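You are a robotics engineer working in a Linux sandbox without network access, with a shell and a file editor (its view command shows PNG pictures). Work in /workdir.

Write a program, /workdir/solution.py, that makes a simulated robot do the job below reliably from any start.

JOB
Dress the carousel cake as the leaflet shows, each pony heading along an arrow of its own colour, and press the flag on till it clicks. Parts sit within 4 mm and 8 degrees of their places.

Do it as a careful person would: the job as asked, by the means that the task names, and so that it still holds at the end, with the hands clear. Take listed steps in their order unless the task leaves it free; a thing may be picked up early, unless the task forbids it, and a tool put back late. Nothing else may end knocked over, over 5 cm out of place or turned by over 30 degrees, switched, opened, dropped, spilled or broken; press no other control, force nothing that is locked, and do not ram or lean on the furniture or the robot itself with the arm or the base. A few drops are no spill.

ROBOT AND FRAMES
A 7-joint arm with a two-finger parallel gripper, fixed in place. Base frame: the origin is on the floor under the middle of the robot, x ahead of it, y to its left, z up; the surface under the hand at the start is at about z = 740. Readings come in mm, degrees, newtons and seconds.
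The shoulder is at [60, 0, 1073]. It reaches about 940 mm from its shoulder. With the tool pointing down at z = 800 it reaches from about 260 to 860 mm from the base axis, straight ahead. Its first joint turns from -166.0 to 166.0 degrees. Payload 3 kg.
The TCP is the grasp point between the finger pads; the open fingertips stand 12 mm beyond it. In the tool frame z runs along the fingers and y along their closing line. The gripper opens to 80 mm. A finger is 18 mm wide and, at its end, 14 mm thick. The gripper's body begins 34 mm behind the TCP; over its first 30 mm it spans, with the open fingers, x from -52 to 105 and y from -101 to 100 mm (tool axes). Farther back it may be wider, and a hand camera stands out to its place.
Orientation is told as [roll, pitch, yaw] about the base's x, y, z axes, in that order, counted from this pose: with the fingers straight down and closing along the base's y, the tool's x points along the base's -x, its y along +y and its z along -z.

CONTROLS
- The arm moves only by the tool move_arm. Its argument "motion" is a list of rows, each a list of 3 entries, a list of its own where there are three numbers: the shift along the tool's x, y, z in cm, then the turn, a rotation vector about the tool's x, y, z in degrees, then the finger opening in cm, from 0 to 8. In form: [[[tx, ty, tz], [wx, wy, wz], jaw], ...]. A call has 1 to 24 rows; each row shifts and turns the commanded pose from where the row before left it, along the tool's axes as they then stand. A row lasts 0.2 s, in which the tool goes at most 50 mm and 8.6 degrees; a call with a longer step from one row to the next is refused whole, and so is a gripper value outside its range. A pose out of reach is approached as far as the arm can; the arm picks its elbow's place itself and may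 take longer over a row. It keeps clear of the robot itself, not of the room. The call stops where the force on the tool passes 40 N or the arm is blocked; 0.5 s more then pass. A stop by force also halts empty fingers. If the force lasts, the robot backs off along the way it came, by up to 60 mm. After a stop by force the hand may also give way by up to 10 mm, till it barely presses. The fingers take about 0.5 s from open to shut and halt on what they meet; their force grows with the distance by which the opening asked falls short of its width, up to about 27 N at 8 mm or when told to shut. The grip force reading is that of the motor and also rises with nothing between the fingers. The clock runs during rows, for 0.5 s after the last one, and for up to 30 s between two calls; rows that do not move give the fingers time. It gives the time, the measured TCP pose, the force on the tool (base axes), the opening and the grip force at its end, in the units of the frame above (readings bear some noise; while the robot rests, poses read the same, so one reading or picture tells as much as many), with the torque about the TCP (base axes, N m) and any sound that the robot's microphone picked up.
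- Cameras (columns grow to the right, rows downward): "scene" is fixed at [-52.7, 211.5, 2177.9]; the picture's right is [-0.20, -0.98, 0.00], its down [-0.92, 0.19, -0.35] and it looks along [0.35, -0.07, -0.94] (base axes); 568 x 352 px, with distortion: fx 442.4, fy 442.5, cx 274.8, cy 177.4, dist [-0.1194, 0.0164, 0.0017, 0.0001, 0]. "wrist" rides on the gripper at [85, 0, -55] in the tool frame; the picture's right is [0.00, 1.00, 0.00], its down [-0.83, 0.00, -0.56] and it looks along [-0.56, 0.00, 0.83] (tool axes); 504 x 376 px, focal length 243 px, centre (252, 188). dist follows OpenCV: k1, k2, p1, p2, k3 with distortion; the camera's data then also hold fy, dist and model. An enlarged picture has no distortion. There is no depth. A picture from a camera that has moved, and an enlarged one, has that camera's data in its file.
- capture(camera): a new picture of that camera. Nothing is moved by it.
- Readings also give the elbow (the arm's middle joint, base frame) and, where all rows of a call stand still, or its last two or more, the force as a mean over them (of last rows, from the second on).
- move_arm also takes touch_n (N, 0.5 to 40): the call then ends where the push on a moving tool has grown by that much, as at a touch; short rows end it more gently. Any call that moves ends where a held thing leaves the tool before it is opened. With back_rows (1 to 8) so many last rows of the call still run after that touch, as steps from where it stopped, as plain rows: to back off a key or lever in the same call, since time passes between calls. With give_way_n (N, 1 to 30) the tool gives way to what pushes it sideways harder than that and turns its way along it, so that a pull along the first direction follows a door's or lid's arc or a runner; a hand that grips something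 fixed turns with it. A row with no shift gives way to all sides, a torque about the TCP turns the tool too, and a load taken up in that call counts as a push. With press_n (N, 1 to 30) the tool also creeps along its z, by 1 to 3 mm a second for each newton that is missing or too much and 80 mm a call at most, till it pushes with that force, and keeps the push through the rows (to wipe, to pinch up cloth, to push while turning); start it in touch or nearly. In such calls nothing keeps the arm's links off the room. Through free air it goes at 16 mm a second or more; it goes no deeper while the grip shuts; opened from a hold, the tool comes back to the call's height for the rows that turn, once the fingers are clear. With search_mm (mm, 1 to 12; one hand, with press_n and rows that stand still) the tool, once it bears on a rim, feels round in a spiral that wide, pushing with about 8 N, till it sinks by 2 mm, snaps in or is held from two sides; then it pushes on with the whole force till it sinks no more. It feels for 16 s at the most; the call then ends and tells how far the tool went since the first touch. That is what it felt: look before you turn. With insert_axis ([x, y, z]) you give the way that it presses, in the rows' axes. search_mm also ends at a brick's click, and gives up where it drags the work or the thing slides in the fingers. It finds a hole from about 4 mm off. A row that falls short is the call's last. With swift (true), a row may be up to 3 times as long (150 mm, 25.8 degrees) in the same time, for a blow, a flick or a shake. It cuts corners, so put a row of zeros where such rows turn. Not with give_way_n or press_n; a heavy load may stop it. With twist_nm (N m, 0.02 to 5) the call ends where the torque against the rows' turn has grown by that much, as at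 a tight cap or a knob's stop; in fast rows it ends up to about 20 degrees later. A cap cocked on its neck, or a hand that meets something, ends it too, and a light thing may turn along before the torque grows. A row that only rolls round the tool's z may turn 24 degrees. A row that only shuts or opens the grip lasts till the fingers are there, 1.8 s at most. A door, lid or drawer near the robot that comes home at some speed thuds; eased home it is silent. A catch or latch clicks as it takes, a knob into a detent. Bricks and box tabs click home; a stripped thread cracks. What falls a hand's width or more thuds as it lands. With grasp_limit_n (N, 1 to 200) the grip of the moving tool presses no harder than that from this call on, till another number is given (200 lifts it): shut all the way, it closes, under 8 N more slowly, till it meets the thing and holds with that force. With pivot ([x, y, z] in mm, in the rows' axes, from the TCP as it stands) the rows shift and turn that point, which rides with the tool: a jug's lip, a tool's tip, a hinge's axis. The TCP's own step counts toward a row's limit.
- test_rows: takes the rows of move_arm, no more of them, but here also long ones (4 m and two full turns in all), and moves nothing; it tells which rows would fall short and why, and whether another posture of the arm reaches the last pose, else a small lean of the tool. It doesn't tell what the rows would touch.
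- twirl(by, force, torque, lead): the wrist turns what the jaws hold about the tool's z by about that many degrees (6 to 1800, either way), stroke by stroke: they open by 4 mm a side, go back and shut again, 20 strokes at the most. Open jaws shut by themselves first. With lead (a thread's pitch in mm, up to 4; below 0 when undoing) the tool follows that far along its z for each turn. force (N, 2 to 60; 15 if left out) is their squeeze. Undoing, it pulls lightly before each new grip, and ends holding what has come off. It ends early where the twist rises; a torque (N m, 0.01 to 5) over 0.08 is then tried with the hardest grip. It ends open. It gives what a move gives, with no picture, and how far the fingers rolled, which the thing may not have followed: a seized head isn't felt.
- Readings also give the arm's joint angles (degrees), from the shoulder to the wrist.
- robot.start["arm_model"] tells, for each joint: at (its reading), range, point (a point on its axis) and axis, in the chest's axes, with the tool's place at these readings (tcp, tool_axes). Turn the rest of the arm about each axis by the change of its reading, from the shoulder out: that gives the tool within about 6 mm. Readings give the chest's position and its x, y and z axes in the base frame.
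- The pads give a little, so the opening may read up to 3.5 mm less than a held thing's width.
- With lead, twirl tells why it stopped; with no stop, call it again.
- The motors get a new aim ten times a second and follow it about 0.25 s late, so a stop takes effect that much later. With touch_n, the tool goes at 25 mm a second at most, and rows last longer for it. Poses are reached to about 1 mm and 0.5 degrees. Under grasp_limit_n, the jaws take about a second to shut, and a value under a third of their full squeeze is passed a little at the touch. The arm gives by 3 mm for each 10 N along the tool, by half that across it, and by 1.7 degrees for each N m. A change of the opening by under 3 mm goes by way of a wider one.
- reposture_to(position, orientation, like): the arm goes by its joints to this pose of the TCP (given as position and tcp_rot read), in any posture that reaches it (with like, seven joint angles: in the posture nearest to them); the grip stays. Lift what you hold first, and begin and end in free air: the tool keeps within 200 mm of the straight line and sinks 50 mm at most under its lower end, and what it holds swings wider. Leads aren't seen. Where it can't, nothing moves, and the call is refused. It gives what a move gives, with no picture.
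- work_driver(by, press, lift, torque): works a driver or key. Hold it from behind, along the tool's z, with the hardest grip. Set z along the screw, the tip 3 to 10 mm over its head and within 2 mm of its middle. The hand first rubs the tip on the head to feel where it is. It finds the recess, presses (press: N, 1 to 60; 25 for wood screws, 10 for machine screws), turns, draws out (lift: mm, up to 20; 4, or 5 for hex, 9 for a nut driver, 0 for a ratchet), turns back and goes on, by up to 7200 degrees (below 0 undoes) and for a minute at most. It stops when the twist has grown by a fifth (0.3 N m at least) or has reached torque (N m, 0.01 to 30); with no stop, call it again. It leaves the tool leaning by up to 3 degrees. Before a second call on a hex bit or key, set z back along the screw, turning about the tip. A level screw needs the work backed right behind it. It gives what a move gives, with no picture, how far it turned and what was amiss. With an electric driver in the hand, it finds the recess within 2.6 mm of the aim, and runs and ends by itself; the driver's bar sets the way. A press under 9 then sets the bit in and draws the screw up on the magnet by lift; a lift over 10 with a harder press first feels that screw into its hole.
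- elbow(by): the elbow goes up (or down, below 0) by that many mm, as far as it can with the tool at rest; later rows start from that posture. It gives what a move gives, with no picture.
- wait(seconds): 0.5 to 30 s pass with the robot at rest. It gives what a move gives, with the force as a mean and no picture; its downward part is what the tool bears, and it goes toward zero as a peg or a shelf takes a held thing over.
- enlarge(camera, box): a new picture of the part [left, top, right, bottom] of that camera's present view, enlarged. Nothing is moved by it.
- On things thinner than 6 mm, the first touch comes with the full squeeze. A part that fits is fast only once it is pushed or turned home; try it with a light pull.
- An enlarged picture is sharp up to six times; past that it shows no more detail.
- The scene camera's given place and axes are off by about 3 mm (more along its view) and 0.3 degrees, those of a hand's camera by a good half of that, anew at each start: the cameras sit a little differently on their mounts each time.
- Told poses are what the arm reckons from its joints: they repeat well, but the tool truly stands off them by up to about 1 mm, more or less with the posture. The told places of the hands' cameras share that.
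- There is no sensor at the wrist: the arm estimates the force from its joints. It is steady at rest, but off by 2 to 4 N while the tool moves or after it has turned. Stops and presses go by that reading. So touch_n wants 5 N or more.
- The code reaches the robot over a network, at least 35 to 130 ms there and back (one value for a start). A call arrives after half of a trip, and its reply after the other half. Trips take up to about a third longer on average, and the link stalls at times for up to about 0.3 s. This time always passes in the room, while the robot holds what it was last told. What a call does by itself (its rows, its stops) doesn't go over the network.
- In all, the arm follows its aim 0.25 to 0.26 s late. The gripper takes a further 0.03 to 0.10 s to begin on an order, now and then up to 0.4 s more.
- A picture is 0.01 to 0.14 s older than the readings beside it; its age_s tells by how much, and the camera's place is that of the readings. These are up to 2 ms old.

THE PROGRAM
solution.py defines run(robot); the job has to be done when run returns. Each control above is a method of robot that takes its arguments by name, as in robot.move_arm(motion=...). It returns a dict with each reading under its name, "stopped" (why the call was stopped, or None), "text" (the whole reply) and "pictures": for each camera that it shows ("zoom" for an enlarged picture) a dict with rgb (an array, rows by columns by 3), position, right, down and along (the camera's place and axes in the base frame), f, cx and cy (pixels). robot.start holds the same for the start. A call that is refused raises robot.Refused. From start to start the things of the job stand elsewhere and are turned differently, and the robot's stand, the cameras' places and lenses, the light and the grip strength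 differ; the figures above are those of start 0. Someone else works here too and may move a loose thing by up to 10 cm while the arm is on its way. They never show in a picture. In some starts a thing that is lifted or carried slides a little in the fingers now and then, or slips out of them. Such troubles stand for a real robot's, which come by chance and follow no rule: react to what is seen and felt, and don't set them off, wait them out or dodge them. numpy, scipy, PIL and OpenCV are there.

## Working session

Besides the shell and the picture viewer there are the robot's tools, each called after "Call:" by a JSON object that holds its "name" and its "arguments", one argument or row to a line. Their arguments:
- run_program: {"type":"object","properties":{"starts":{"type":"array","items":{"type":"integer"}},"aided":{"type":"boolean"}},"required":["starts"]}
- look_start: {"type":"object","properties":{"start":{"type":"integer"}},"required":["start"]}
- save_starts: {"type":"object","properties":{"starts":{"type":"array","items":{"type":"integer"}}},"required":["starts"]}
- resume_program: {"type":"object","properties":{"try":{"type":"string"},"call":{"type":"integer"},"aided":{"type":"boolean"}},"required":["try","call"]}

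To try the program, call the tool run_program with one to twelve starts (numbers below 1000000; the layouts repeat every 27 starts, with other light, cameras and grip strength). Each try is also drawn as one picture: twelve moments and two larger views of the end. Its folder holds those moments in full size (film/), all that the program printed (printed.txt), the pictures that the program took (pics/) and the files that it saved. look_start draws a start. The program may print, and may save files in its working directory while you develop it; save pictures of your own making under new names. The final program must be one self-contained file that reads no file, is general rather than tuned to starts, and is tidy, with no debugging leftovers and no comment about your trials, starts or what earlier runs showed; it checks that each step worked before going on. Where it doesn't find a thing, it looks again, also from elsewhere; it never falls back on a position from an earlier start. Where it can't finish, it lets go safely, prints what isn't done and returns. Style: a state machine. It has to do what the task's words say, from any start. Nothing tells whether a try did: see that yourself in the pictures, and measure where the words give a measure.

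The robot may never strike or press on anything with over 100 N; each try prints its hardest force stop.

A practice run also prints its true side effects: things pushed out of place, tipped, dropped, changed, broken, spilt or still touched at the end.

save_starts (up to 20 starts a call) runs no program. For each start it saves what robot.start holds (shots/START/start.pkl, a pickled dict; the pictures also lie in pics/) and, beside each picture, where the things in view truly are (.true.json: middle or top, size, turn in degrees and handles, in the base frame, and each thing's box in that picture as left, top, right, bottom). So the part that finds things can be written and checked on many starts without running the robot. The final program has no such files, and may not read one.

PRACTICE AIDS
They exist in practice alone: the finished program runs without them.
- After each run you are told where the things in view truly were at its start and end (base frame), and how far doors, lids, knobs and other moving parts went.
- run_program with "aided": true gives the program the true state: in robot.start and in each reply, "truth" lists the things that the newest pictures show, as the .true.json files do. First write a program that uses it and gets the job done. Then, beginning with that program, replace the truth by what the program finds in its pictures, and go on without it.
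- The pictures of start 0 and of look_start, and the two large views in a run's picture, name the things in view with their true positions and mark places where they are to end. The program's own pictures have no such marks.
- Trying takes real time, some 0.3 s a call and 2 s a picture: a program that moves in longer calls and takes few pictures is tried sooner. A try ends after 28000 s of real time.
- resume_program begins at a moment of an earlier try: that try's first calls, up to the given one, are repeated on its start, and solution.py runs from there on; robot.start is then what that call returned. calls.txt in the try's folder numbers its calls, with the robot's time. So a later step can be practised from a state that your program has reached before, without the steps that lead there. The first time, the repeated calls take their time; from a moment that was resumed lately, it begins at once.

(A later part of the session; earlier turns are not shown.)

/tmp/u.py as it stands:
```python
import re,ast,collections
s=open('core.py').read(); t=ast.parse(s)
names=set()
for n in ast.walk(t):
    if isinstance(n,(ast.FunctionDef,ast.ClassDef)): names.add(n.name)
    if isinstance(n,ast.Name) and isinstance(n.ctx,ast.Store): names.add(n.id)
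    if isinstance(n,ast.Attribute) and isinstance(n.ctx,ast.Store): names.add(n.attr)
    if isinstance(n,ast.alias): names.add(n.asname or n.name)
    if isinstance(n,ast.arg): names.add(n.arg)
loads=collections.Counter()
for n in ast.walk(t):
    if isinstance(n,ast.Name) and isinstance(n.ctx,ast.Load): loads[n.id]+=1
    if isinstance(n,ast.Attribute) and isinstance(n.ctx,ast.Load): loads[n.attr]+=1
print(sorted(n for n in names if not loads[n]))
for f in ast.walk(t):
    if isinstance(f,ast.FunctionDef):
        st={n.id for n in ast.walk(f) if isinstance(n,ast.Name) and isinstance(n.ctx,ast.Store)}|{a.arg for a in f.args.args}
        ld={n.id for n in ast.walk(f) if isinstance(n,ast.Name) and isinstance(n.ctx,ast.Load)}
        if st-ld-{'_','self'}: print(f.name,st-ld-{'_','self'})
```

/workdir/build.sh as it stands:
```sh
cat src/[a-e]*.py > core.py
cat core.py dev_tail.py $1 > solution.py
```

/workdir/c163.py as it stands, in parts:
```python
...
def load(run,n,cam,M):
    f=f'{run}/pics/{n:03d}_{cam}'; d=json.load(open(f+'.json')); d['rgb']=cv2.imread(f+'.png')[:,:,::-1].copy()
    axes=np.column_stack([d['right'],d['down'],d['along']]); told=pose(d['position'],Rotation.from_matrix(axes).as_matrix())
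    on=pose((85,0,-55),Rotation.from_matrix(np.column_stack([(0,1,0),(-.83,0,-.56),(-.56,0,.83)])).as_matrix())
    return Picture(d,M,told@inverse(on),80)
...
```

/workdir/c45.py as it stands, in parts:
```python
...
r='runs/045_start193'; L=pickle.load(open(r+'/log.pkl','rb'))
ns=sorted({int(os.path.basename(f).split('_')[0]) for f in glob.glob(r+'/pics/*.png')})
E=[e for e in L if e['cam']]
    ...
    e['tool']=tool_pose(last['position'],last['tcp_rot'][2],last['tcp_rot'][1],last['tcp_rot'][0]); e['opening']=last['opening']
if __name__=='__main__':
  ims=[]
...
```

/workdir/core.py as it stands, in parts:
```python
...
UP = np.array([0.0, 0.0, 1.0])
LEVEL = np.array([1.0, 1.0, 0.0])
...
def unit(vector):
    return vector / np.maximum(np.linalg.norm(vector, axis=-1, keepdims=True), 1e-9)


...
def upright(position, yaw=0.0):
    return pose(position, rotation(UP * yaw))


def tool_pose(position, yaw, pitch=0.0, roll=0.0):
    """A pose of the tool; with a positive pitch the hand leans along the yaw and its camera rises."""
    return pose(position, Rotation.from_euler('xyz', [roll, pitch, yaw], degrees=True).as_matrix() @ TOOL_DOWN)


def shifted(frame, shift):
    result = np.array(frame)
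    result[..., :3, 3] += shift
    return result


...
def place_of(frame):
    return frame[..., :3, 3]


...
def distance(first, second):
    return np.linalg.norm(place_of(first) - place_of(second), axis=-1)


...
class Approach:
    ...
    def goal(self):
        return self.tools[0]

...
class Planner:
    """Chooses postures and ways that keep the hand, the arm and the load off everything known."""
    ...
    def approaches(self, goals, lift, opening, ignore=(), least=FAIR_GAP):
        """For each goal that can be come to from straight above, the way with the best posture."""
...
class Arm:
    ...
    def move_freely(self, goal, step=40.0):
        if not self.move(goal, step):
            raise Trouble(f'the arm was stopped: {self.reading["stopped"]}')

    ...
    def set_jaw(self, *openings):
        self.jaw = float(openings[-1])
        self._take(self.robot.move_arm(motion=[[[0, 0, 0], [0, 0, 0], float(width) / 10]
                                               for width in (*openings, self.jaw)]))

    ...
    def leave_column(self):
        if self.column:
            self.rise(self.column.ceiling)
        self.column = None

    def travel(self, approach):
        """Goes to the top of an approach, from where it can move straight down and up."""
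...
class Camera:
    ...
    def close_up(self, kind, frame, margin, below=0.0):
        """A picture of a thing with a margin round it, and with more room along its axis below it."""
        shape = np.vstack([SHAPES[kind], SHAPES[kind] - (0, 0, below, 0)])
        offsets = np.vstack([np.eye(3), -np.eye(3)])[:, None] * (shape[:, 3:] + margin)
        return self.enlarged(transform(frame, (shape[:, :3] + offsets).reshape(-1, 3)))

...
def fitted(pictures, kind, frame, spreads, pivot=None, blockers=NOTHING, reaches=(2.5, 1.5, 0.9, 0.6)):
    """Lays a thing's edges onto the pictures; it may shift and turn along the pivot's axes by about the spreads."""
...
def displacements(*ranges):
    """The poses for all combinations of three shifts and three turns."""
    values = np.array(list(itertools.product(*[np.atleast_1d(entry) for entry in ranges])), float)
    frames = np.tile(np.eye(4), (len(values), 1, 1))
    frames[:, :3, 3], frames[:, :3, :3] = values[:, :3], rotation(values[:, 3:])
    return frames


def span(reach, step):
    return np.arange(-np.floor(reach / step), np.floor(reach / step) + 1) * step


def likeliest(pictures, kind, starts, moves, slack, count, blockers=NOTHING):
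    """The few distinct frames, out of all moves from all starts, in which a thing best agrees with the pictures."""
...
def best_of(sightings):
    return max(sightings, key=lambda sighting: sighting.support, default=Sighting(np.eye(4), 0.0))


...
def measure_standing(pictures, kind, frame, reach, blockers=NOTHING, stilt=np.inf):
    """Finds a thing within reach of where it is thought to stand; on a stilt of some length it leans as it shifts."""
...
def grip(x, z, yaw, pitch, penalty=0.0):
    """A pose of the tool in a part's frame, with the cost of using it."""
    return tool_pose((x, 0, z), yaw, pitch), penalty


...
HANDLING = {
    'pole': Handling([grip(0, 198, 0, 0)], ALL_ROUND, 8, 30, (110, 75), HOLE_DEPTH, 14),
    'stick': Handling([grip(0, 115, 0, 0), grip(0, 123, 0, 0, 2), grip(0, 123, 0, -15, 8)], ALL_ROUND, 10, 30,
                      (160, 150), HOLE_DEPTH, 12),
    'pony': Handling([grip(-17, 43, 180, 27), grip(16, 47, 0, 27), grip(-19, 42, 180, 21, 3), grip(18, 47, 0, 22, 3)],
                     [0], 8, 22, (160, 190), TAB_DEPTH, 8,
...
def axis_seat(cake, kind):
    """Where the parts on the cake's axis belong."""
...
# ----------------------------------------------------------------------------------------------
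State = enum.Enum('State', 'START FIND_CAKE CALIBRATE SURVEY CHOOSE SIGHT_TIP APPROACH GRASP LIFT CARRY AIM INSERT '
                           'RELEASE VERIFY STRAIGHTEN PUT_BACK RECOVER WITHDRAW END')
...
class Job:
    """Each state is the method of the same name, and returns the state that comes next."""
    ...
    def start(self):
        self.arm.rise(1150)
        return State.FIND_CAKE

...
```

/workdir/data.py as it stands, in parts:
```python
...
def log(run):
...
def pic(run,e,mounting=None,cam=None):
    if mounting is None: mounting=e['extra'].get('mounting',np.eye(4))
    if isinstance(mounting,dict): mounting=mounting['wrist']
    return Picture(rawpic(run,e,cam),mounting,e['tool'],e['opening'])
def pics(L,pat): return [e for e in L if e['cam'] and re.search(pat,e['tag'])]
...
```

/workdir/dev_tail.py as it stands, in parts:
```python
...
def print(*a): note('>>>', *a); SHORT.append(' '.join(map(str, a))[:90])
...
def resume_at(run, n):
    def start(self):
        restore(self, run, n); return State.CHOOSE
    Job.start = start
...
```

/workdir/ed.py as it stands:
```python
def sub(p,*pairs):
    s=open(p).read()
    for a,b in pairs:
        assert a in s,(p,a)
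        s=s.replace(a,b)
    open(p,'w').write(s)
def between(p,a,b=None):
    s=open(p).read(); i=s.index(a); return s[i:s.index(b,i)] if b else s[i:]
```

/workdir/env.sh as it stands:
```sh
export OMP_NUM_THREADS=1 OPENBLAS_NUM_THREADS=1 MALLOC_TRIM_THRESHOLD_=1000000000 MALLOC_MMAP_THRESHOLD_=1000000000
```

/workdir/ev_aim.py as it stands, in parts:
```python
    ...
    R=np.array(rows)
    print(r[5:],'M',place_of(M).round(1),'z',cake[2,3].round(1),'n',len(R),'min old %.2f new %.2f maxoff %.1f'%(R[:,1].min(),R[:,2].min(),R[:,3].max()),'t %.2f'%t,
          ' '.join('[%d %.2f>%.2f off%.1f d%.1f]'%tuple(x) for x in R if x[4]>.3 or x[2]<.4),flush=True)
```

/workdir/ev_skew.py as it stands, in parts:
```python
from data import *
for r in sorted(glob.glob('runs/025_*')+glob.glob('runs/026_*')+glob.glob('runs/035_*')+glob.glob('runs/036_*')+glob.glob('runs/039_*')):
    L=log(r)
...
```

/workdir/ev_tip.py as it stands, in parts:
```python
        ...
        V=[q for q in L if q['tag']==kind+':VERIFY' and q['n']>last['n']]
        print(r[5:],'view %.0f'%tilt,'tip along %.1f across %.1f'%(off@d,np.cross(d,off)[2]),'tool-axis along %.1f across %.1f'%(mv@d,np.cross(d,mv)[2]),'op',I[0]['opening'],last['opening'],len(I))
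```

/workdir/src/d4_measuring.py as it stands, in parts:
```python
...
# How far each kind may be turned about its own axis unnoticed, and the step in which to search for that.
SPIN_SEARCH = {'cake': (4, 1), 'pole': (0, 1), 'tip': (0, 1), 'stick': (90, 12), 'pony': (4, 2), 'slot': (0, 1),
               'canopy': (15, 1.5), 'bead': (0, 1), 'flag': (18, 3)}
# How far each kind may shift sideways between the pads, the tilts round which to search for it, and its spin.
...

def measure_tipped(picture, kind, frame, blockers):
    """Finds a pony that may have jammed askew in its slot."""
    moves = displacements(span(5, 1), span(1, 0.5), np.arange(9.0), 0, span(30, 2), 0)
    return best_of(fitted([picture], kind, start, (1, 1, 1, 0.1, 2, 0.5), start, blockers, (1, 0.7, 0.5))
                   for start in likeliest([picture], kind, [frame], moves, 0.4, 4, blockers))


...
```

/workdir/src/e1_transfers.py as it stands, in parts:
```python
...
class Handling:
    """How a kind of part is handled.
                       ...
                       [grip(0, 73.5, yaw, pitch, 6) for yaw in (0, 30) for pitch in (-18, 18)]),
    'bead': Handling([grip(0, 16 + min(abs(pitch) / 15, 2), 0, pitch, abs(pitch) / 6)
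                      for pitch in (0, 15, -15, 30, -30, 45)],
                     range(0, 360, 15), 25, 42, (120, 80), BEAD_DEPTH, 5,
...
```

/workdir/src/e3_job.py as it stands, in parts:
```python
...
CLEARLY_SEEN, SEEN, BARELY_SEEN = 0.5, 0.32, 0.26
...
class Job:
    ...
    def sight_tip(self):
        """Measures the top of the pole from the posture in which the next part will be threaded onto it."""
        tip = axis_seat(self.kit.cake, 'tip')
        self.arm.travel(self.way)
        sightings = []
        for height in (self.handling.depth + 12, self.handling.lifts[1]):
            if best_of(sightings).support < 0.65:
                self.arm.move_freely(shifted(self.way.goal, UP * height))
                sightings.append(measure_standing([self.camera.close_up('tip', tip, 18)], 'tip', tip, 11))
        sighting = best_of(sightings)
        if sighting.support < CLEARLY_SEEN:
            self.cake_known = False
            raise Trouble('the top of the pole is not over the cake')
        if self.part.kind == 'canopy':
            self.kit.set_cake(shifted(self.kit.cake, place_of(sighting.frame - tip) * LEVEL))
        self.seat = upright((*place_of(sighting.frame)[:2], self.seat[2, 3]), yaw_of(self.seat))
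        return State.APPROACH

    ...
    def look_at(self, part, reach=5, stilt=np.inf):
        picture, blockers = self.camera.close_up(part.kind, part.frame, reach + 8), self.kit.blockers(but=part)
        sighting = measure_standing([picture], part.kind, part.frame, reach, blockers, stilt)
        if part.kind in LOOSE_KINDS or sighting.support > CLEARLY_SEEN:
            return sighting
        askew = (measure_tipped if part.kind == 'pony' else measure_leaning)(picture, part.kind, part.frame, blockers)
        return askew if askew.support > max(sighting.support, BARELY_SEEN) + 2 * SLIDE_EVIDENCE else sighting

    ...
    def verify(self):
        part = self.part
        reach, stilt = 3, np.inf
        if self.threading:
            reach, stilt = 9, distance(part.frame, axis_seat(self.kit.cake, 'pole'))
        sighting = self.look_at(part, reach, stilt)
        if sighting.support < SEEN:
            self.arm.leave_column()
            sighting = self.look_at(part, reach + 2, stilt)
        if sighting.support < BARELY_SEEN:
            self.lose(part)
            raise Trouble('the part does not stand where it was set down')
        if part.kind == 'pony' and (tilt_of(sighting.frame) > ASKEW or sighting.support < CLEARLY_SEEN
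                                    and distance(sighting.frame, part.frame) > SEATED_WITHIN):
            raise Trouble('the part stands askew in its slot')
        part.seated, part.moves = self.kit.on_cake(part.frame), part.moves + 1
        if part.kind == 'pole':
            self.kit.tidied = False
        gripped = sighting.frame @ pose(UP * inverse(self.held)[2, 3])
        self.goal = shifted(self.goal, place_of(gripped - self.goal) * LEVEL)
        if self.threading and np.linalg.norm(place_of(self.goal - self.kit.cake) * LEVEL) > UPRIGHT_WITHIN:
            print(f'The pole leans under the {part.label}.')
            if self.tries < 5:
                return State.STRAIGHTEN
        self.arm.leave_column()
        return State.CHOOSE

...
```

```bash
cd /workdir; . ./env.sh; for r in 036_start167 036_start164 035_start167 025_start57 039_start193; do echo $r; grep -E "^(== bead|== flag|== canopy)" -B1 runs/$r/out.txt | cut -c1-120; grep -E "mounting" runs/$r/out.txt; done; cat src/c_arm.py; sed -n '/def approaches/,/^    def [a-z]*(/p' src/b_planning.py | head -70
```

```text
036_start167
stick 7:CHOOSE n491 t827.7
== canopy cost 0.8 [ 488. -165.  753.] -> [516. 224. 922.] tilt 0 2s
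--
canopy:CHOOSE n520 t872.2
== canopy cost 0.8 [ 488. -164.  752.] -> [515. 225. 922.] tilt 0 3s
--
canopy:CHOOSE n549 t918.9
== bead cost 6.2 [383.  12. 752.] -> [515. 226. 994.] tilt 15 7s
--
bead:CHOOSE n580 t964.9
== flag cost 5.0 [452.  23. 753.] -> [ 515.  226. 1014.] tilt 0 14s
--
flag:CHOOSE n611 t1044.8
== flag cost 5.0 [453.  23. 753.] -> [ 515.  226. 1014.] tilt 0 10s
   mounting [-0.4 -0.5 -1.9] cake [516.  224.3 752.1] -0.1
036_start164
:CHOOSE n34 t30.8
== flag cost 11.8 [286. 185. 752.] -> [501.  65. 751.] tilt 30 44s
--
stick 7:CHOOSE n572 t987.1
== canopy cost 2.7 [431. -54. 751.] -> [414. 326. 921.] tilt 0 3s
--
canopy:CHOOSE n603 t1039.2
== bead cost 5.4 [383. 114. 751.] -> [414. 327. 993.] tilt 0 5s
--
bead:CHOOSE n618 t1061.3
== bead cost 5.3 [385. 113. 751.] -> [414. 327. 993.] tilt 0 7s
--
:CHOOSE n648 t1092.7
== bead cost 4.5 [442. 130. 751.] -> [414. 327. 993.] tilt 0 12s
--
bead:CHOOSE n684 t1145.3
== flag cost 6.3 [501.  65. 751.] -> [ 414.  327. 1013.] tilt 0 3s
   mounting [0.4 0.3 0.3] cake [413.7 326.4 751.3] 0.1
035_start167
stick 7:CHOOSE n390 t649.7
== canopy cost 0.8 [ 488. -165.  752.] -> [516. 224. 922.] tilt 0 1s
--
canopy:CHOOSE n420 t697.8
== bead cost 6.3 [383.  12. 752.] -> [516. 226. 994.] tilt 15 4s
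--
bead:CHOOSE n449 t741.5
== flag cost 5.0 [452.  23. 753.] -> [ 516.  226. 1014.] tilt 0 7s
   mounting [-0.4 -0.5 -1.7] cake [516.1 224.2 751.9] -0.1
025_start57
:CHOOSE n36 t32.6
== flag cost 24.6 [305.  33. 752.] -> [300. -85. 751.] tilt 30 18s
--
stick 7:CHOOSE n381 t530.9
== canopy cost 2.4 [ 406. -176.  751.] -> [415. 175. 921.] tilt 0 1s
--
canopy:CHOOSE n410 t575.1
== bead cost 6.7 [541. -35. 751.] -> [414. 176. 993.] tilt 15 2s
--
bead:CHOOSE n440 t616.2
== flag cost 8.3 [300. -85. 751.] -> [ 414.  176. 1013.] tilt 30 2s
   mounting [ 0.2 -0.1  0.9] cake [414.5 175.5 751.4] -0.1
039_start193
stick 7:CHOOSE n337 t543.8
== canopy cost 0.6 [ 124. -657.  752.] -> [ 417. -381.  921.] tilt 0 1s
--
canopy:CHOOSE n364 t584.9
== bead cost 8.2 [ 581. -464.  740.] -> [ 416. -382.  993.] tilt 30 1s
--
bead:CHOOSE n379 t600.0
== bead cost 38.7 [ 580. -464.  739.] -> [ 416. -382.  993.] tilt 15 1s
--
bead:CHOOSE n424 t642.8
== flag cost 11.5 [ 521. -490.  740.] -> [ 416. -382. 1013.] tilt 15 1s
   mounting [ 0.8  0.6 -0.5] cake [ 416.8 -381.2  751.4] -44.7


# ----------------------------------------------------------------------------------------------
# Moving the arm
# ----------------------------------------------------------------------------------------------
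class Trouble(Exception):
    """A step did not work out."""


class Dropped(Trouble):
    """The held part has left the fingers."""


class NoWay(Trouble):
    """The arm has no clear way to a posture."""


class Arm:
    """Moves the tool and keeps track of the pose that it was last told to hold."""

    def __init__(self, robot, planner):
        self.robot, self.planner = robot, planner
        self.reading = robot.start
        self.aim = self.tool
        self.jaw = min(self.opening, 80.0)
        self.load = None
        self.held_width = None
        self.column = None
        self.sounds = ''

    @property
    def tool(self):
        roll, pitch, yaw = self.reading['tcp_rot']
        return tool_pose(self.reading['position'], yaw, pitch, roll)

    @property
    def joints(self):
        return np.array(self.reading['joint angles'], float)

    @property
    def opening(self):
        return self.reading['opening']

    @property
    def holding(self):
        return self.held_width is not None

    def _take(self, reading):
        """Keeps a reply and tells whether the call ran to its end."""
        self.reading = reading
        self.sounds += str(reading.get('heard') or '')
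        if self.holding and self.opening < 0.4 * self.held_width:
            self.aim, self.load, self.held_width = self.tool, None, None
            raise Dropped('the part slipped out of the fingers')
        return not reading['stopped']

    def move(self, goal, step=40.0, rest=0, **options):
        """Goes straight to a pose; False if the call was stopped on the way."""
        start = self.aim
        shift = place_of(goal) - place_of(start)
        turn = rotation_vector(start[:3, :3].T @ goal[:3, :3])
        count = int(max(1, np.ceil(np.linalg.norm(shift) / step), np.ceil(np.linalg.norm(turn) / 7)))
        rows = [[(shift @ start[:3, :3] @ rotation(turn * index / count) / count / 10).tolist(),
                 (turn / count).tolist(), self.jaw / 10] for index in range(count)]
        rows += [[[0, 0, 0], [0, 0, 0], self.jaw / 10]] * rest
        self.aim = np.array(goal)
        for first in range(0, len(rows), 24):
            if not self._take(self.robot.move_arm(motion=rows[first:first + 24], **options)):
                way = unit(shift)
                got = (place_of(self.tool) - place_of(start)) @ way
                self.aim = shifted(goal, way * got - shift)
                if np.linalg.norm(turn) > 2 or np.linalg.norm(place_of(self.aim) - place_of(self.tool)) > 4:
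                    self.aim = self.tool
                return False
        return True

    def move_freely(self, goal, step=40.0):
        if not self.move(goal, step):
            raise Trouble(f'the arm was stopped: {self.reading["stopped"]}')

    def corrected(self, goal, point=(0, 0, 0)):
        """The pose to ask for so that a point riding with the tool gets to where it is in the goal pose."""
        point = np.array([point], float)
        miss = (transform(self.aim, point) - transform(self.tool, point))[0]
        return shifted(goal, np.clip(miss, -3, 3))

    def set_jaw(self, *openings):
        self.jaw = float(openings[-1])
        self._take(self.robot.move_arm(motion=[[[0, 0, 0], [0, 0, 0], float(width) / 10]
                                               for width in (*openings, self.jaw)]))

    def release(self, opening):
        """Lets go in two stages, so that the part is not jolted."""
        self.load = self.held_width = None
        self.set_jaw(min(self.opening + 5, opening), opening)

    def repose(self, joints):
        """Goes by the joints to a posture, in legs short enough to stay on the checked way."""
        start = self.joints
        count = int(np.abs((joints - start) / [35, 35, 45, 35, 60, 45, 100]).max()) + 1
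        for share in np.arange(1, count + 1) / count:
            posture = start + share * (joints - start)
            self.aim = self.planner.kinematics.tool(posture)[0]
            angles = Rotation.from_matrix(self.aim[:3, :3] @ TOOL_DOWN).as_euler('xyz', degrees=True)
            try:
                arrived = self._take(self.robot.reposture_to(
                    position=place_of(self.aim).tolist(), orientation=angles.tolist(), like=posture.tolist()))
            except self.robot.Refused:
                goal, self.aim = self.aim, self.tool
                arrived = self.move(goal, 25)
            if not arrived:
                self.aim = self.tool
                raise Trouble(f'the arm was stopped: {self.reading["stopped"]}')

    def rise(self, height):
        """Goes straight up until the TCP is this high, or as far as the arm reaches."""
        if height > self.aim[2, 3] + 1:
            self.move(shifted(self.aim, UP * (height - self.aim[2, 3])), 25)

    def leave_column(self):
        if self.column:
            self.rise(self.column.ceiling)
        self.column = None

    def travel(self, approach):
        """Goes to the top of an approach, from where it can move straight down and up."""
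        self.leave_column()
        way = self.planner.route(self.joints, approach.hover, max(self.opening, self.jaw), self.load)
        if way is None:
            raise NoWay('no clear way for the arm')
        for posture in way:
            if np.abs(posture - self.joints).max() > 0.3:
                self.repose(posture)
        self.column = approach
    def approaches(self, goals, lift, opening, ignore=(), least=FAIR_GAP):
        """For each goal that can be come to from straight above, the way with the best posture."""
        goals, obstacles = np.array(goals), self.obstacles(ignore)
        rises = np.unique(np.minimum(np.r_[0, 10, 22, 36:lift + 25:25], lift))
        costs = np.full(len(goals), np.inf)
        for index, goal in enumerate(goals):
            if self.hand_gaps(goal[None], opening, obstacles)[0] >= least:
                column = np.array([shifted(goal, UP * rise) for rise in rises])
                gap = self.hand_gaps(column, opening, obstacles).min()
                costs[index] = crowding(gap, least, 16) + 30 * (gap < FAIR_GAP) + self.bump_cost(goal, opening)
        free = np.flatnonzero(np.isfinite(costs))
        if not len(free):
            return []
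        which, joints, swivel = self.kinematics.postures(goals[free])
        if not len(which):
            return []
        which, track, good = free[which], [joints], np.ones(len(which), bool)
        for rise in rises[1:]:
            joints, reached = self.kinematics.solve(shifted(goals[which], UP * rise), joints, rounds=3)
            track.append(joints)
            good &= reached
        track = np.stack(track, 1)
        cost = (costs[which] + 4 * np.abs(swivel) + 0.5 * crowding(self.kinematics.margin(track).min(1), 4, 25)
                + 0.3 * crowding(-np.abs(track[..., 4]).max(1), -150, -50))
        best = {}
        for row in np.argsort(cost):
            index = which[row]
            if good[row] and cost[row] < (best[index].cost if index in best else np.inf):
                total = cost[row] + crowding(self.arm_gaps(track[row], obstacles).min(), 8, 45)
                if total < (best[index].cost if index in best else np.inf):
                    column = np.array([shifted(goals[index], UP * rise) for rise in rises])
                    best[index] = Approach(index, column, track[row], total)
        return sorted(best.values(), key=lambda approach: approach.cost)

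    def gaps_on_way(self, start, end, opening, load):
        count = int(np.abs(end - start).max() / 2.5) + 3
        joints = start + np.outer(np.linspace(0, 1, count), end - start)
        tools, obstacles = self.kinematics.tool(joints), self.obstacles()
        gaps = np.minimum(self.hand_gaps(tools, opening, obstacles), self.arm_gaps(joints, obstacles))
        if load is not None:
            carried = np.dstack([transform(tools, load[:, :3]), np.tile(load[:, 3], (count, 1))])
            high = obstacles[obstacles[:, 2] + obstacles[:, 3] > carried[..., 2].min() - 60]
            gaps = np.minimum(gaps, np.minimum(ball_gap(carried, high), self.room_gap(carried[..., :3], load[:, 3])))
        return gaps, place_of(tools)

    def raised(self, joints, height):
```

```bash
cd /workdir; . ./env.sh; cat > hk9.py <<'E'


_n = int(os.getcwd().split('start')[-1]) if 'start' in os.getcwd() else None
_pl0 = Planner.__init__
CASES = {193: ('039_start193', 379), 167: ('035_start167', 449), 164: ('036_start164', 684)}
def which(start):
    p = start['position']
    for run, call in CASES.values():
        L = pickle.load(open(f'/workdir/runs/{run}/log.pkl', 'rb'))
        q = [e for e in L if e['n'] <= call and 'position' in e['reply']][-1]['reply']['position']
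        if np.linalg.norm(np.subtract(p, q)) < 5: return run, call, L[0]['reply']
def _pl(self, start):
    run, call, first = which(start); resume_at(run, call); _pl0(self, first)
Planner.__init__ = _pl
def choose(job):
    arm, cake = job.arm, job.kit.cake
    kind = job.kit.step; h = HANDLING[kind]
    tip = axis_seat(cake, 'tip'); seat = axis_seat(cake, kind); arm.set_jaw(h.opening)
    for pitch in (-30, -15, 0, 15, 30, 45):
        goals = [seat @ upright((0, 0, 0), spin) @ grip(0, 17 if kind == 'bead' else 40, 0, pitch)[0] for spin in range(0, 360, 30)]
        ways = job.planner.approaches(goals, h.lifts[1], h.opening, [kind])
        for way in ways[:1] + [w for w in ways if abs((w.index - ways[0].index + 6) % 12 - 6) >= 3][:1]:
            try: arm.travel(way)
            except Trouble: continue
            side = unit(way.goal[:3, 1] * LEVEL)
            for height, shift in ((h.lifts[1], 0), (h.depth + 12, 0), (h.lifts[1], 22), (h.lifts[1], -22)):
                arm.robot.tag = f'TIP {kind} {pitch} {way.index} {height} {shift}'
                arm.robot.extra = dict(cake=cake, mounting=job.camera.mounting.copy())
                arm.move_freely(shifted(way.goal, UP * height + side * shift))
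                job.camera.close_up('tip', tip, 18)
            arm.move_freely(shifted(way.goal, UP * h.lifts[1]))
    return State.END
Job.choose = choose
E
sh build.sh hk9.py; python3 -c "import solution"; grep -n "def step" -A6 src/e2_kit.py
```

```text
61:    def step(self):
62-        """The kind of part whose turn it is, or None when all are seated."""
63-        return next((kind for kind in STEPS if not all(part.seated for part in self.of(kind))), None)
64-
65-    @property
66-    def waiting(self):
67-        return [part for part in self.of(self.step) if not part.seated]
```

Call:
{"name": "resume_program", "arguments": {
  "try": "039_start193",
  "call": 379,
  "aided": true
}}

```text
start 193: the program ran to its end; ended at 697 s after 130 calls; force stops 0; side effects: none; picture: runs/046_start193/film.png
truly, at the start (base frame, mm): iced cake middle [417.0, -382.0, 791.0], turned -135.0 degrees; pink pony biscuit middle [629.0, -49.0, 782.0], turned -135.0 degrees; blue pony biscuit middle [624.0, -167.0, 782.0], turned -135.0 degrees; yellow pony biscuit middle [743.0, -162.0, 782.0], turned 45.0 degrees; pink pony biscuit middle [681.0, -224.0, 782.0], turned 45.0 degrees; blue pony biscuit middle [686.0, -106.0, 782.0], turned -135.0 degrees; yellow pony biscuit middle [568.0, -111.0, 782.0], turned -135.0 degrees; candy stick middle [516.0, -162.0, 819.0], turned -135.0 degrees; candy stick middle [573.0, -219.0, 819.0], turned -135.0 degrees; candy stick middle [629.0, -276.0, 819.0], turned -135.0 degrees; candy stick middle [477.0, -201.0, 819.0], turned -135.0 degrees; candy stick middle [534.0, -258.0, 819.0], turned -135.0 degrees; candy stick middle [591.0, -314.0, 819.0], turned -135.0 degrees; centre pole middle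 [350.0, -572.0, 863.0], turned -135.0 degrees; striped canopy middle [123.0, -658.0, 788.0], turned 170.0 degrees; wooden bead middle [581.0, -464.0, 750.0], turned -21.0 degrees
truly, at the end (base frame, mm): iced cake middle [417.0, -382.0, 791.0], turned -135.0 degrees; pink pony biscuit middle [435.0, -314.0, 846.0], turned 165.0 degrees; blue pony biscuit middle [367.0, -332.0, 846.0], turned -135.0 degrees; pink pony biscuit middle [399.0, -449.0, 846.0], turned -15.0 degrees; yellow pony biscuit middle [350.0, -399.0, 846.0], turned -75.0 degrees; candy stick middle [350.0, -364.0, 871.0], turned 166.0 degrees; candy stick middle [367.0, -431.0, 871.0], turned -167.0 degrees; centre pole middle [417.0, -382.0, 915.0], turned -120.0 degrees; striped canopy middle [418.0, -382.0, 958.0], turned -135.0 degrees; wooden bead middle [581.0, -464.0, 750.0], turned -21.0 degrees; pennant flag middle [534.0, -500.0, 774.0], turned -34.0 degrees; cake parts board middle [415.0, -380.0, 758.0], turned -135.0 degrees
Not done: bead, flag. [69s 103MB]
```

```bash
cd /workdir; . ./env.sh
cat > ev_tip2.py <<'E'
from vis import *
import sys
def rlog(r):
    L=pickle.load(open(r+'/log.pkl','rb'))
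    ns=sorted({int(os.path.basename(f).split('_')[0]) for f in glob.glob(r+'/pics/*.png')})
    E=[e for e in L if e['cam']]; assert len(ns)==len(E),(len(ns),len(E))
    for e,n in zip(E,ns): e['file']=n
    last=None
    for e in L:
        if 'position' in e['reply'] and (last is None or e['call'] not in ('capture','enlarge')): last=e['reply']
        e['tool']=tool_pose(last['position'],last['tcp_rot'][2],last['tcp_rot'][1],last['tcp_rot'][0]); e['opening']=last['opening']
    return L
def fine(ps,tip,zs=0.5):
    moves=displacements(span(11,0.7),span(11,0.7),span(2,1) if len(ps)>1 else 0,0,0,0)
    return best_of(fitted(ps,'tip',st,(2,2,zs,0,0,0),st,reaches=(1.2,0.8,0.6,0.4)) for st in likeliest(ps,'tip',[tip],moves,0.4,4))
if __name__=='__main__':
  for r in sys.argv[1:]:
    L=rlog(r); G={}
    for e in pics(L,'^TIP'): G.setdefault(tuple(e['tag'].split()[1:4]),[]).append(e)
    for k,es in G.items():
        ps=[pic(r,e) for e in es]; tip=axis_seat(es[0]['extra']['cake'],'tip'); d=unit((place_of(tip)-ps[1].eye)*LEVEL)
        f=lambda s:'%.2f %4.1f %4.1f %4.1f'%(s.support,place_of(s.frame-tip)@d,np.cross(d,place_of(s.frame-tip))[2],(s.frame-tip)[2,3])
        print(k,'| old',f(measure_standing(ps[1:2],'tip',tip,11)),'| fine',f(fine(ps[1:2],tip)),'| two',f(fine(ps[:2],tip,3)),'| four',f(fine(ps,tip,3)), place_of(fine(ps,tip,3).frame).round(1))
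E
python3 ev_tip2.py runs/046_start193
```

```text
('bead', '-30', '2') | old 0.68 -2.1  1.0 -0.6 | fine 0.75 -1.1  1.0 -1.0 | two 0.75  1.9  1.0 -2.0 | four 0.70 -1.0  0.9 -0.0 [ 416.9 -380.6 1025.4]
('bead', '-30', '5') | old 0.87 -2.2 -0.2  0.3 | fine 0.88 -2.0 -0.2  0.2 | two 0.70  0.2 -0.3 -0.5 | four 0.52  1.5 -0.2 -1.0 [ 417.7 -381.6 1024.4]
('bead', '-15', '7') | old 0.85 -1.8 -0.9  0.6 | fine 0.86 -2.0 -0.9  0.8 | two 0.75 -0.2 -0.9 -0.3 | four 0.75 -0.1 -0.9 -0.4 [ 417.  -382.1 1025. ]
('bead', '-15', '1') | old 0.92 -0.2  1.1 -0.4 | fine 0.92 -0.4  1.1 -0.3 | two 0.66 -1.2  0.9  0.2 | four 0.50 -1.8  0.9  0.8 [ 417.5 -380.3 1026.1]
('bead', '0', '0') | old 0.86 -1.5  0.9 -0.0 | fine 0.86 -1.4  0.9 -0.1 | two 0.60 -0.2  0.8 -1.4 | four 0.50 -1.1  0.6 -0.5 [ 417.4 -381.5 1024.9]
('bead', '0', '3') | old 0.82 -0.0  0.6 -0.4 | fine 0.82  0.0  0.6 -0.5 | two 0.79  1.0  0.6 -1.4 | four 0.76  1.0  0.6 -1.6 [ 417.4 -382.1 1023.8]
('bead', '15', '7') | old 0.90 -0.7 -0.6 -0.0 | fine 0.90 -0.8 -0.6  0.0 | two 0.69  0.2 -0.6 -1.4 | four 0.55  0.2 -0.6 -1.4 [ 416.8 -381.7 1024. ]
('bead', '15', '0') | old 0.88 -1.4  0.9  0.0 | fine 0.88 -1.4  0.9  0.0 | two 0.75 -0.7  0.8 -1.1 | four 0.59 -0.9  0.7 -0.6 [ 417.4 -381.8 1024.8]
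('bead', '30', '0') | old 0.77 -1.1  0.7  0.2 | fine 0.78 -1.1  0.7  0.3 | two 0.74 -1.9  0.6  2.4 | four 0.70 -1.1  0.7 -0.0 [ 417.5 -381.5 1025.4]
('bead', '30', '3') | old 0.67 -0.4  0.5  0.2 | fine 0.67 -0.4  0.5  0.2 | two 0.58 -0.3  0.7  0.1 | four 0.57  0.2  0.7 -0.8 [ 416.8 -381.5 1024.5]
('bead', '45', '0') | old 0.74 -0.8  0.7  0.1 | fine 0.75 -0.8  0.7  0.2 | two 0.40 -4.4  0.8  2.5 | four 0.58 -1.0  0.7  0.7 [ 417.4 -381.6 1026. ]
('bead', '45', '3') | old 0.62  0.0  0.7  0.1 | fine 0.62  0.0  0.7  0.2 | two 0.76 -0.2  0.7  1.9 | four 0.63  0.2  0.7 -1.2 [ 416.8 -381.5 1024.2]
```

```bash
cd /workdir; . ./env.sh
cat > ev_tip3.py <<'E'
from ev_tip2 import *
import core, time
def fine1(p,tip):
    moves=displacements(span(11,0.7),span(11,0.7),0,0,0,0)
    return best_of(fitted([p],'tip',st,(2,2,0.5,0,0,0),st,reaches=(1.2,0.8,0.6)) for st in likeliest([p],'tip',[tip],moves,0.45,6))
R=sorted(glob.glob('runs/025_*')+glob.glob('runs/026_*')+glob.glob('runs/035_*')+glob.glob('runs/036_*')+glob.glob('runs/039_*')+glob.glob('runs/045_*'))
n=0;bad=0;T=0
for r in R:
    try: L=rlog(r)
    except Exception as x: print(r,'skip'); continue
    for e in pics(L,'SIGHT_TIP'):
        p=pic(r,e); tip=axis_seat(e['extra']['cake'],'tip')
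        a=measure_standing([p],'tip',tip,11); t=time.time(); b=fine1(p,tip); T+=time.time()-t; n+=1
        view=np.degrees(np.arccos(unit(p.eye-place_of(tip))[2]))
        if distance(a.frame,b.frame)>0.7 or b.support<0.6 or view<14:
            print(r[5:],e['tag'][:6],e['n'],'view %.0f'%view,'old %.2f'%a.support,place_of(a.frame-tip).round(1),'new %.2f'%b.support,place_of(b.frame-tip).round(1))
print(n,T/n)
E
python3 ev_tip3.py
for k in bead flag canopy; do echo $k; for f in runs/02[56]_*/out.txt runs/03[569]_*/out.txt; do grep -A3 "^$k:VERIFY" $f | grep -m1 measure_standing | awk '{print $4}'; done | sort -n | tr '\n' ' '; echo; done
```

```text
025_start79 bead:S 413 view 9 old 0.43 [-7.8 -2.   0. ] new 0.73 [ 0.  -0.   0.1]
025_start79 bead:S 415 view 7 old 0.76 [0.  0.2 0.1] new 0.76 [0.  0.2 0.1]
026_start130 canopy 341 view 42 old 0.15 [-2.1  4.2  0. ] new 0.18 [-10.5  -1.7   0. ]
026_start130 canopy 343 view 32 old 0.36 [-5.7  6.8  0. ] new 0.36 [-5.7  6.8  0. ]
036_start141 bead:S 526 view 20 old 0.54 [-4.6  6.1 -0.1] new 0.83 [-0.2 -0.5  0.1]
045_start193 bead:S 232 view 9 old 0.42 [11.  -0.7 -0. ] new 0.65 [0.9 0.5 0.1]
045_start193 bead:S 234 view 7 old 0.59 [-3.3 -0.4  0. ] new 0.75 [-0.4  0.8  0.1]
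195 0.14867283747746393
bead
0.75 0.77 0.77 0.80 0.85 0.85 0.85 0.85 0.86 0.86 0.86 0.86 0.86 0.87 0.88 0.88 0.88 0.88 0.88 0.89 0.89 0.89 0.89 0.89 0.89 0.89 0.89 0.89 0.90 0.90 0.90 0.90 0.90 0.90 0.91 0.91 0.91 0.91 0.91 0.91 0.91 0.91 0.92 0.92 0.93 0.93 0.93 0.93 
flag
0.51 0.53 0.55 0.57 0.59 0.63 0.64 0.64 0.65 0.65 0.65 0.66 0.66 0.67 0.67 0.67 0.68 0.68 0.68 0.68 0.69 0.70 0.70 0.70 0.70 0.70 0.70 0.70 0.71 0.71 0.72 0.72 0.72 0.73 0.73 0.73 0.75 0.75 0.75 0.76 0.76 0.76 0.76 0.77 0.77 0.78 0.79 0.79 
canopy
0.73 0.74 0.75 0.76 0.76 0.76 0.76 0.76 0.77 0.78 0.79 0.79 0.79 0.79 0.80 0.80 0.80 0.81 0.81 0.81 0.81 0.81 0.81 0.81 0.81 0.81 0.81 0.81 0.81 0.81 0.81 0.82 0.82 0.83 0.83 0.83 0.83 0.83 0.84 0.84 0.84 0.84 0.85 0.86 0.86 0.86 0.86 0.87 0.87 
```

```bash
cd /workdir; . ./env.sh; python3 - <<'E'
from ed import sub
sub('src/d4_measuring.py',
("""SPIN_SEARCH = {'cake': (4, 1), 'pole': (0, 1), 'tip': (0, 1), 'stick': (90, 12), 'pony': (4, 2), 'slot': (0, 1),
               'canopy': (15, 1.5), 'bead': (0, 1), 'flag': (18, 3)}""",
"""SPIN_SEARCH = {'cake': (4, 1), 'pole': (0, 1), 'stick': (90, 12), 'pony': (4, 2), 'slot': (0, 1),
               'canopy': (15, 1.5), 'bead': (0, 1), 'flag': (18, 3)}"""),
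('''def measure_tipped(''',
'''def measure_tip(picture, tip):
    """Finds the top of the pole; seen from above it is only a small ring, so the search is a fine one."""
    moves = displacements(span(11, 0.7), span(11, 0.7), 0, 0, 0, 0)
    return best_of(fitted([picture], 'tip', start, (2, 2, 0.5, 0, 0, 0), start, reaches=(1.2, 0.8, 0.6))
                   for start in likeliest([picture], 'tip', [tip], moves, 0.45, 6))


def measure_tipped('''))
sub('src/e3_job.py',
("measure_standing([self.camera.close_up('tip', tip, 18)], 'tip', tip, 11)", "measure_tip(self.camera.close_up('tip', tip, 18), tip)"),
("""        sighting = self.look_at(part, reach, stilt)
        if sighting.support < SEEN:
            self.arm.leave_column()
            sighting = self.look_at(part, reach + 2, stilt)
        if sighting.support < BARELY_SEEN:
""",
"""        # The pole's hub resembles a bead, so the bead has to be seen clearly.
        enough, least = (CLEARLY_SEEN, CLEARLY_SEEN) if part.kind == 'bead' and self.threading else (SEEN, BARELY_SEEN)
        sighting = self.look_at(part, reach, stilt)
        if sighting.support < enough:
            self.arm.leave_column()
            sighting = self.look_at(part, reach + 2, stilt)
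        if sighting.support < least:
"""))
sub('src/e3_job.py', ("The pole's hub resembles a bead", "The canopy's hub resembles a bead"))
sub('src/e1_transfers.py',
("""    'bead': Handling([grip(0, 16 + min(abs(pitch) / 15, 2), 0, pitch, abs(pitch) / 6)
""", """    'bead': Handling([grip(0, 16 + min(abs(pitch) / 15, 2), 0, pitch, abs(pitch) / 6 + 6 * (pitch < 0))
"""))
E
grep -n "SPIN_SEARCH" src/*.py; sed -n '/def next_transfer/,$p' src/e2_kit.py; cat simplan.py | head -60; nproc
```

```text
src/d4_measuring.py:7:SPIN_SEARCH = {'cake': (4, 1), 'pole': (0, 1), 'stick': (90, 12), 'pony': (4, 2), 'slot': (0, 1),
src/d4_measuring.py:17:    spin, step = SPIN_SEARCH[kind]
src/d4_measuring.py:53:    spreads = (1, 1, 0.5, 1, 1, SPIN_SEARCH[kind][0] / 6)
src/d5_finding.py:96:    moves = displacements(span(reach, 2), span(min(reach, 10), 2), 0, 0, 0, span(sector / 2, 2 * SPIN_SEARCH[kind][1]))
    def next_transfer(self):
        """The next move of a part, or None if there is none that the arm can make."""
        if not self.tidied:
            transfer = self.parking()
            if transfer:
                return transfer
            self.tidied = True
        waiting = self.waiting
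        if self.step == 'pony':
            seats = [pony_seat(self.cake, index) for index in range(6)]
            for askew, seat in itertools.product(waiting, seats):
                if distance(askew.frame, seat) < 12:
                    return best_transfer(self.planner, askew, [(seat, 0.0)])
            return pony_transfer(self.planner, self.cake, waiting, self.free_arrows, self.free_slots)
        if self.step == 'stick':
            holes = filter(self.is_free, (stick_seat(self.cake, index) for index in range(6)))
            return next(filter(None, (best_transfer(self.planner, part, spun(hole, ALL_ROUND))
                                      for hole in holes for part in waiting)), None)
        return (finishing_transfer(self.planner, self.cake, waiting[0], tight=waiting[0].mishaps > 1)
                or finishing_transfer(self.planner, self.cake, waiting[0], tight=True))
from core import *
import pickle,json,glob,sys,time
START=pickle.load(open('shots/0/start.pkl','rb'))
def layout(s):
    T=[t for f in ('scene',) for t in json.load(open(f'shots/{s}/pics/000_{f}.true.json'))['things']]
    c=[t for t in T if t['name']=='iced cake'][0]; cake=upright((*c['centre'][:2],752),c['yaw']+90)
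    T0=json.load(open('shots/0/pics/000_scene.true.json'))['things']; c0=upright((415,125,752),0); P=[]
    for t in T0:
        lab=[l for l in ('pink pony','blue pony','yellow pony','stick','pole') if l in t['name']]
        if lab: P.append((lab[0],cake@inverse(c0)@upright((*t['centre'][:2],752),t['yaw'])))
    return cake,P
def build(cake,board,P):
    pl=Planner(START); kit=Kit(pl); kit.set_board(board); kit.set_cake(cake); pl.surveyed=True
    for lab,f in P: kit.found([p for p in kit.lost if p.label==lab][0],f)
    return kit
def from_survey(r):
    S=pickle.load(open(r+'/survey.pkl','rb'))
    return build(S['cake'],S['board'],[(n.rstrip('0123456789 '),f) for n,f in S['parts'].items()])
def random_kit(seed):
    g=np.random.default_rng(seed); cake,P=layout(seed%27)
    can=np.array([g.uniform(-56,44),g.uniform(-410,-310),0]); 
    def spot(others):
        while True:
            p=np.array([g.uniform(-147,130),g.uniform(-280,-100),0.])
            if g.random()<.15: p=np.array([g.uniform(160,175),g.uniform(-25,95),-12.])
            if np.hypot(*p[:2])>148 and np.linalg.norm(p-can)>110 and np.abs(p[:2]-(87,-182)).max()>38 and all(np.hypot(p[0]-x,p[1]+182)>19 for x in (-9,-89)) and all(np.linalg.norm(p-o)>44 for o in others): return p
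    b=spot([]); f=spot([b])
    P+=[('canopy',cake@upright(can,g.uniform(0,360))),('bead',cake@upright(b)),('flag',cake@upright(f,g.uniform(0,360)))]
    return build(cake,cake@pose((-3.7,-1,0)),P)
def describe(kit): return ' '.join(f"{p.name}{np.round(place_of(inverse(kit.cake)@p.frame))[:2].astype(int)}"+(f'/{yaw_of(inverse(kit.cake)@p.frame):.0f}' if p.kind=='flag' else '') for p in kit.of('bead','flag'))
def simulate(kit,quick=True):
    pl=kit.planner; K=pl.kinematics; out=[describe(kit),'|']; ok=True
    q=pl.approaches([tool_pose(place_of(kit.cake)+UP*400,yaw_of(kit.cake))],0,80)[0].hover
    for n in range(40):
        if kit.step is None: break
        if quick and kit.tidied and kit.step in ('pony','stick'):
            for i,p in enumerate(kit.of(kit.step)): kit.set_part(p,(pony_seat if p.kind=='pony' else stick_seat)(kit.cake,i)); p.seated=True
            continue
        if quick and kit.step=='pony':
            t=kit.parking()
            if t is None: kit.tidied=True; continue
        else: t=kit.next_transfer()
        if t is None: out.append(f'NONE {kit.step}'); ok=False; break
        p=t.part; h=HANDLING[p.kind]; r0=True
        if p.kind in LOOSE_KINDS and kit.on_cake(t.seat): r0=pl.route(q,t.place.hover,h.opening,None); q=t.place.hover
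        r1=pl.route(q,t.pick.hover,h.opening,None); del pl.things[p.name]
        r2=pl.route(t.pick.hover,t.place.hover,h.width,placed(inverse(t.pick.goal)@p.frame,SHAPES[p.kind]))
        q=t.place.hover; kit.set_part(p,t.seat); p.seated=kit.on_cake(t.seat); p.moves+=1
        if p.kind=='pole': kit.tidied=False
        good=bool(r0 and r1 and r2); ok&=good
        if p.kind not in ('stick','pony') or not p.seated or not good or t.cost>20: out.append(f"{'' if p.seated else 'park-'}{p.kind}:{t.cost:.0f}"+('' if good else f'!ROUTE{int(bool(r0))}{int(bool(r1))}{int(bool(r2))}'))
    return ok,' '.join(out)
if __name__=='__main__':
    quick=sys.argv[1]=='q'
    for a in sys.argv[2:]:
        t=time.time(); kit=random_kit(int(a)) if a.isdigit() else from_survey('runs/'+a)
        ok,s=simulate(kit,quick); print('ok  ' if ok else 'FAIL',a,s,f'{time.time()-t:.0f}s',flush=True)
1
```

```bash
cd /workdir; . ./env.sh; sh build.sh; cp core.py solution.py; cp core.py cand_047.py; awk 'length>120{print FILENAME": "FNR}' solution.py; python3 /tmp/u.py 2>&1 | tail -5; python3 -c "
import solution"; wc -l solution.py; grep -nE "open\(|pickle|import os|truth" solution.py; sed -n '/def parking/,/def next_transfer/p' src/e2_kit.py; timeout 280 python3 simplan.py q 0 1 2 3 4 5 6 7 8 9 10 11
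```

```text
['_', '__init__', 'calibrate', 'carry', 'choose', 'find_cake', 'grasp', 'insert', 'put_back', 'recover', 'sight_tip', 'straighten', 'survey', 'verify', 'withdraw']
edges {'eye'}
2205 solution.py
    def parking(self):
        """A transfer that gets the bead or the flag out of a place from which it could not be taken later."""
        loose = [part for part in self.of('bead', 'flag') if part.frame is not None and not part.seated]
        costs = {part: cost_when_built(self.planner, self.cake, part) for part in loose}
        stuck = [part for part in loose if costs[part] == np.inf]
        limits = [(part, cost + 4) for part, cost in costs.items() if cost > 13]
        limits += [(part, np.inf) for part in loose if part not in stuck
                   and any(distance(part.frame, other.frame) < 120 for other in stuck)]
        return next(filter(None, (parking_transfer(self.planner, self.cake, part, limit)
                                  for part, limit in limits if part.moves < 3)), None)

    def next_transfer(self):
ok   0 bead[-136 -277] flag[171  -4]/-165 | park-flag:8 pole:1 canopy:2 bead:9 flag:5 16s
ok   1 bead[-107 -109] flag[166  -1]/-90 | park-bead:11 pole:0 canopy:1 bead:2 flag:14 10s
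ok   2 bead[  79 -263] flag[164  54]/54 | pole:0 canopy:6 bead:1 flag:8 8s
ok   3 bead[166  32] flag[ -28 -174]/102 | pole:1 canopy:3 bead:9 flag:9 7s
ok   4 bead[ 123 -265] flag[ -15 -203]/133 | pole:0 canopy:1 bead:3 flag:4 7s
ok   5 bead[166  24] flag[-134 -271]/84 | park-bead:2 pole:0 canopy:1 bead:2 flag:9 12s
ok   6 bead[ -45 -213] flag[  28 -159]/44 | park-flag:15 pole:0 canopy:1 bead:4 flag:3 15s
ok   7 bead[ -70 -234] flag[-135 -274]/-30 | pole:0 canopy:1 bead:5 flag:7 9s
ok   8 bead[ -59 -138] flag[ -39 -201]/172 | park-bead:18 pole:0 canopy:1 bead:2 flag:8 15s
ok   9 bead[ 107 -125] flag[-140 -201]/2 | pole:0 park-bead:12 canopy:1 bead:1 flag:5 16s
ok   10 bead[  82 -253] flag[-109 -156]/-16 | pole:0 canopy:1 bead:3 flag:11 11s
ok   11 bead[174 -17] flag[-111 -109]/-176 | park-bead:5 pole:0 canopy:1 bead:1 flag:8 19s
```

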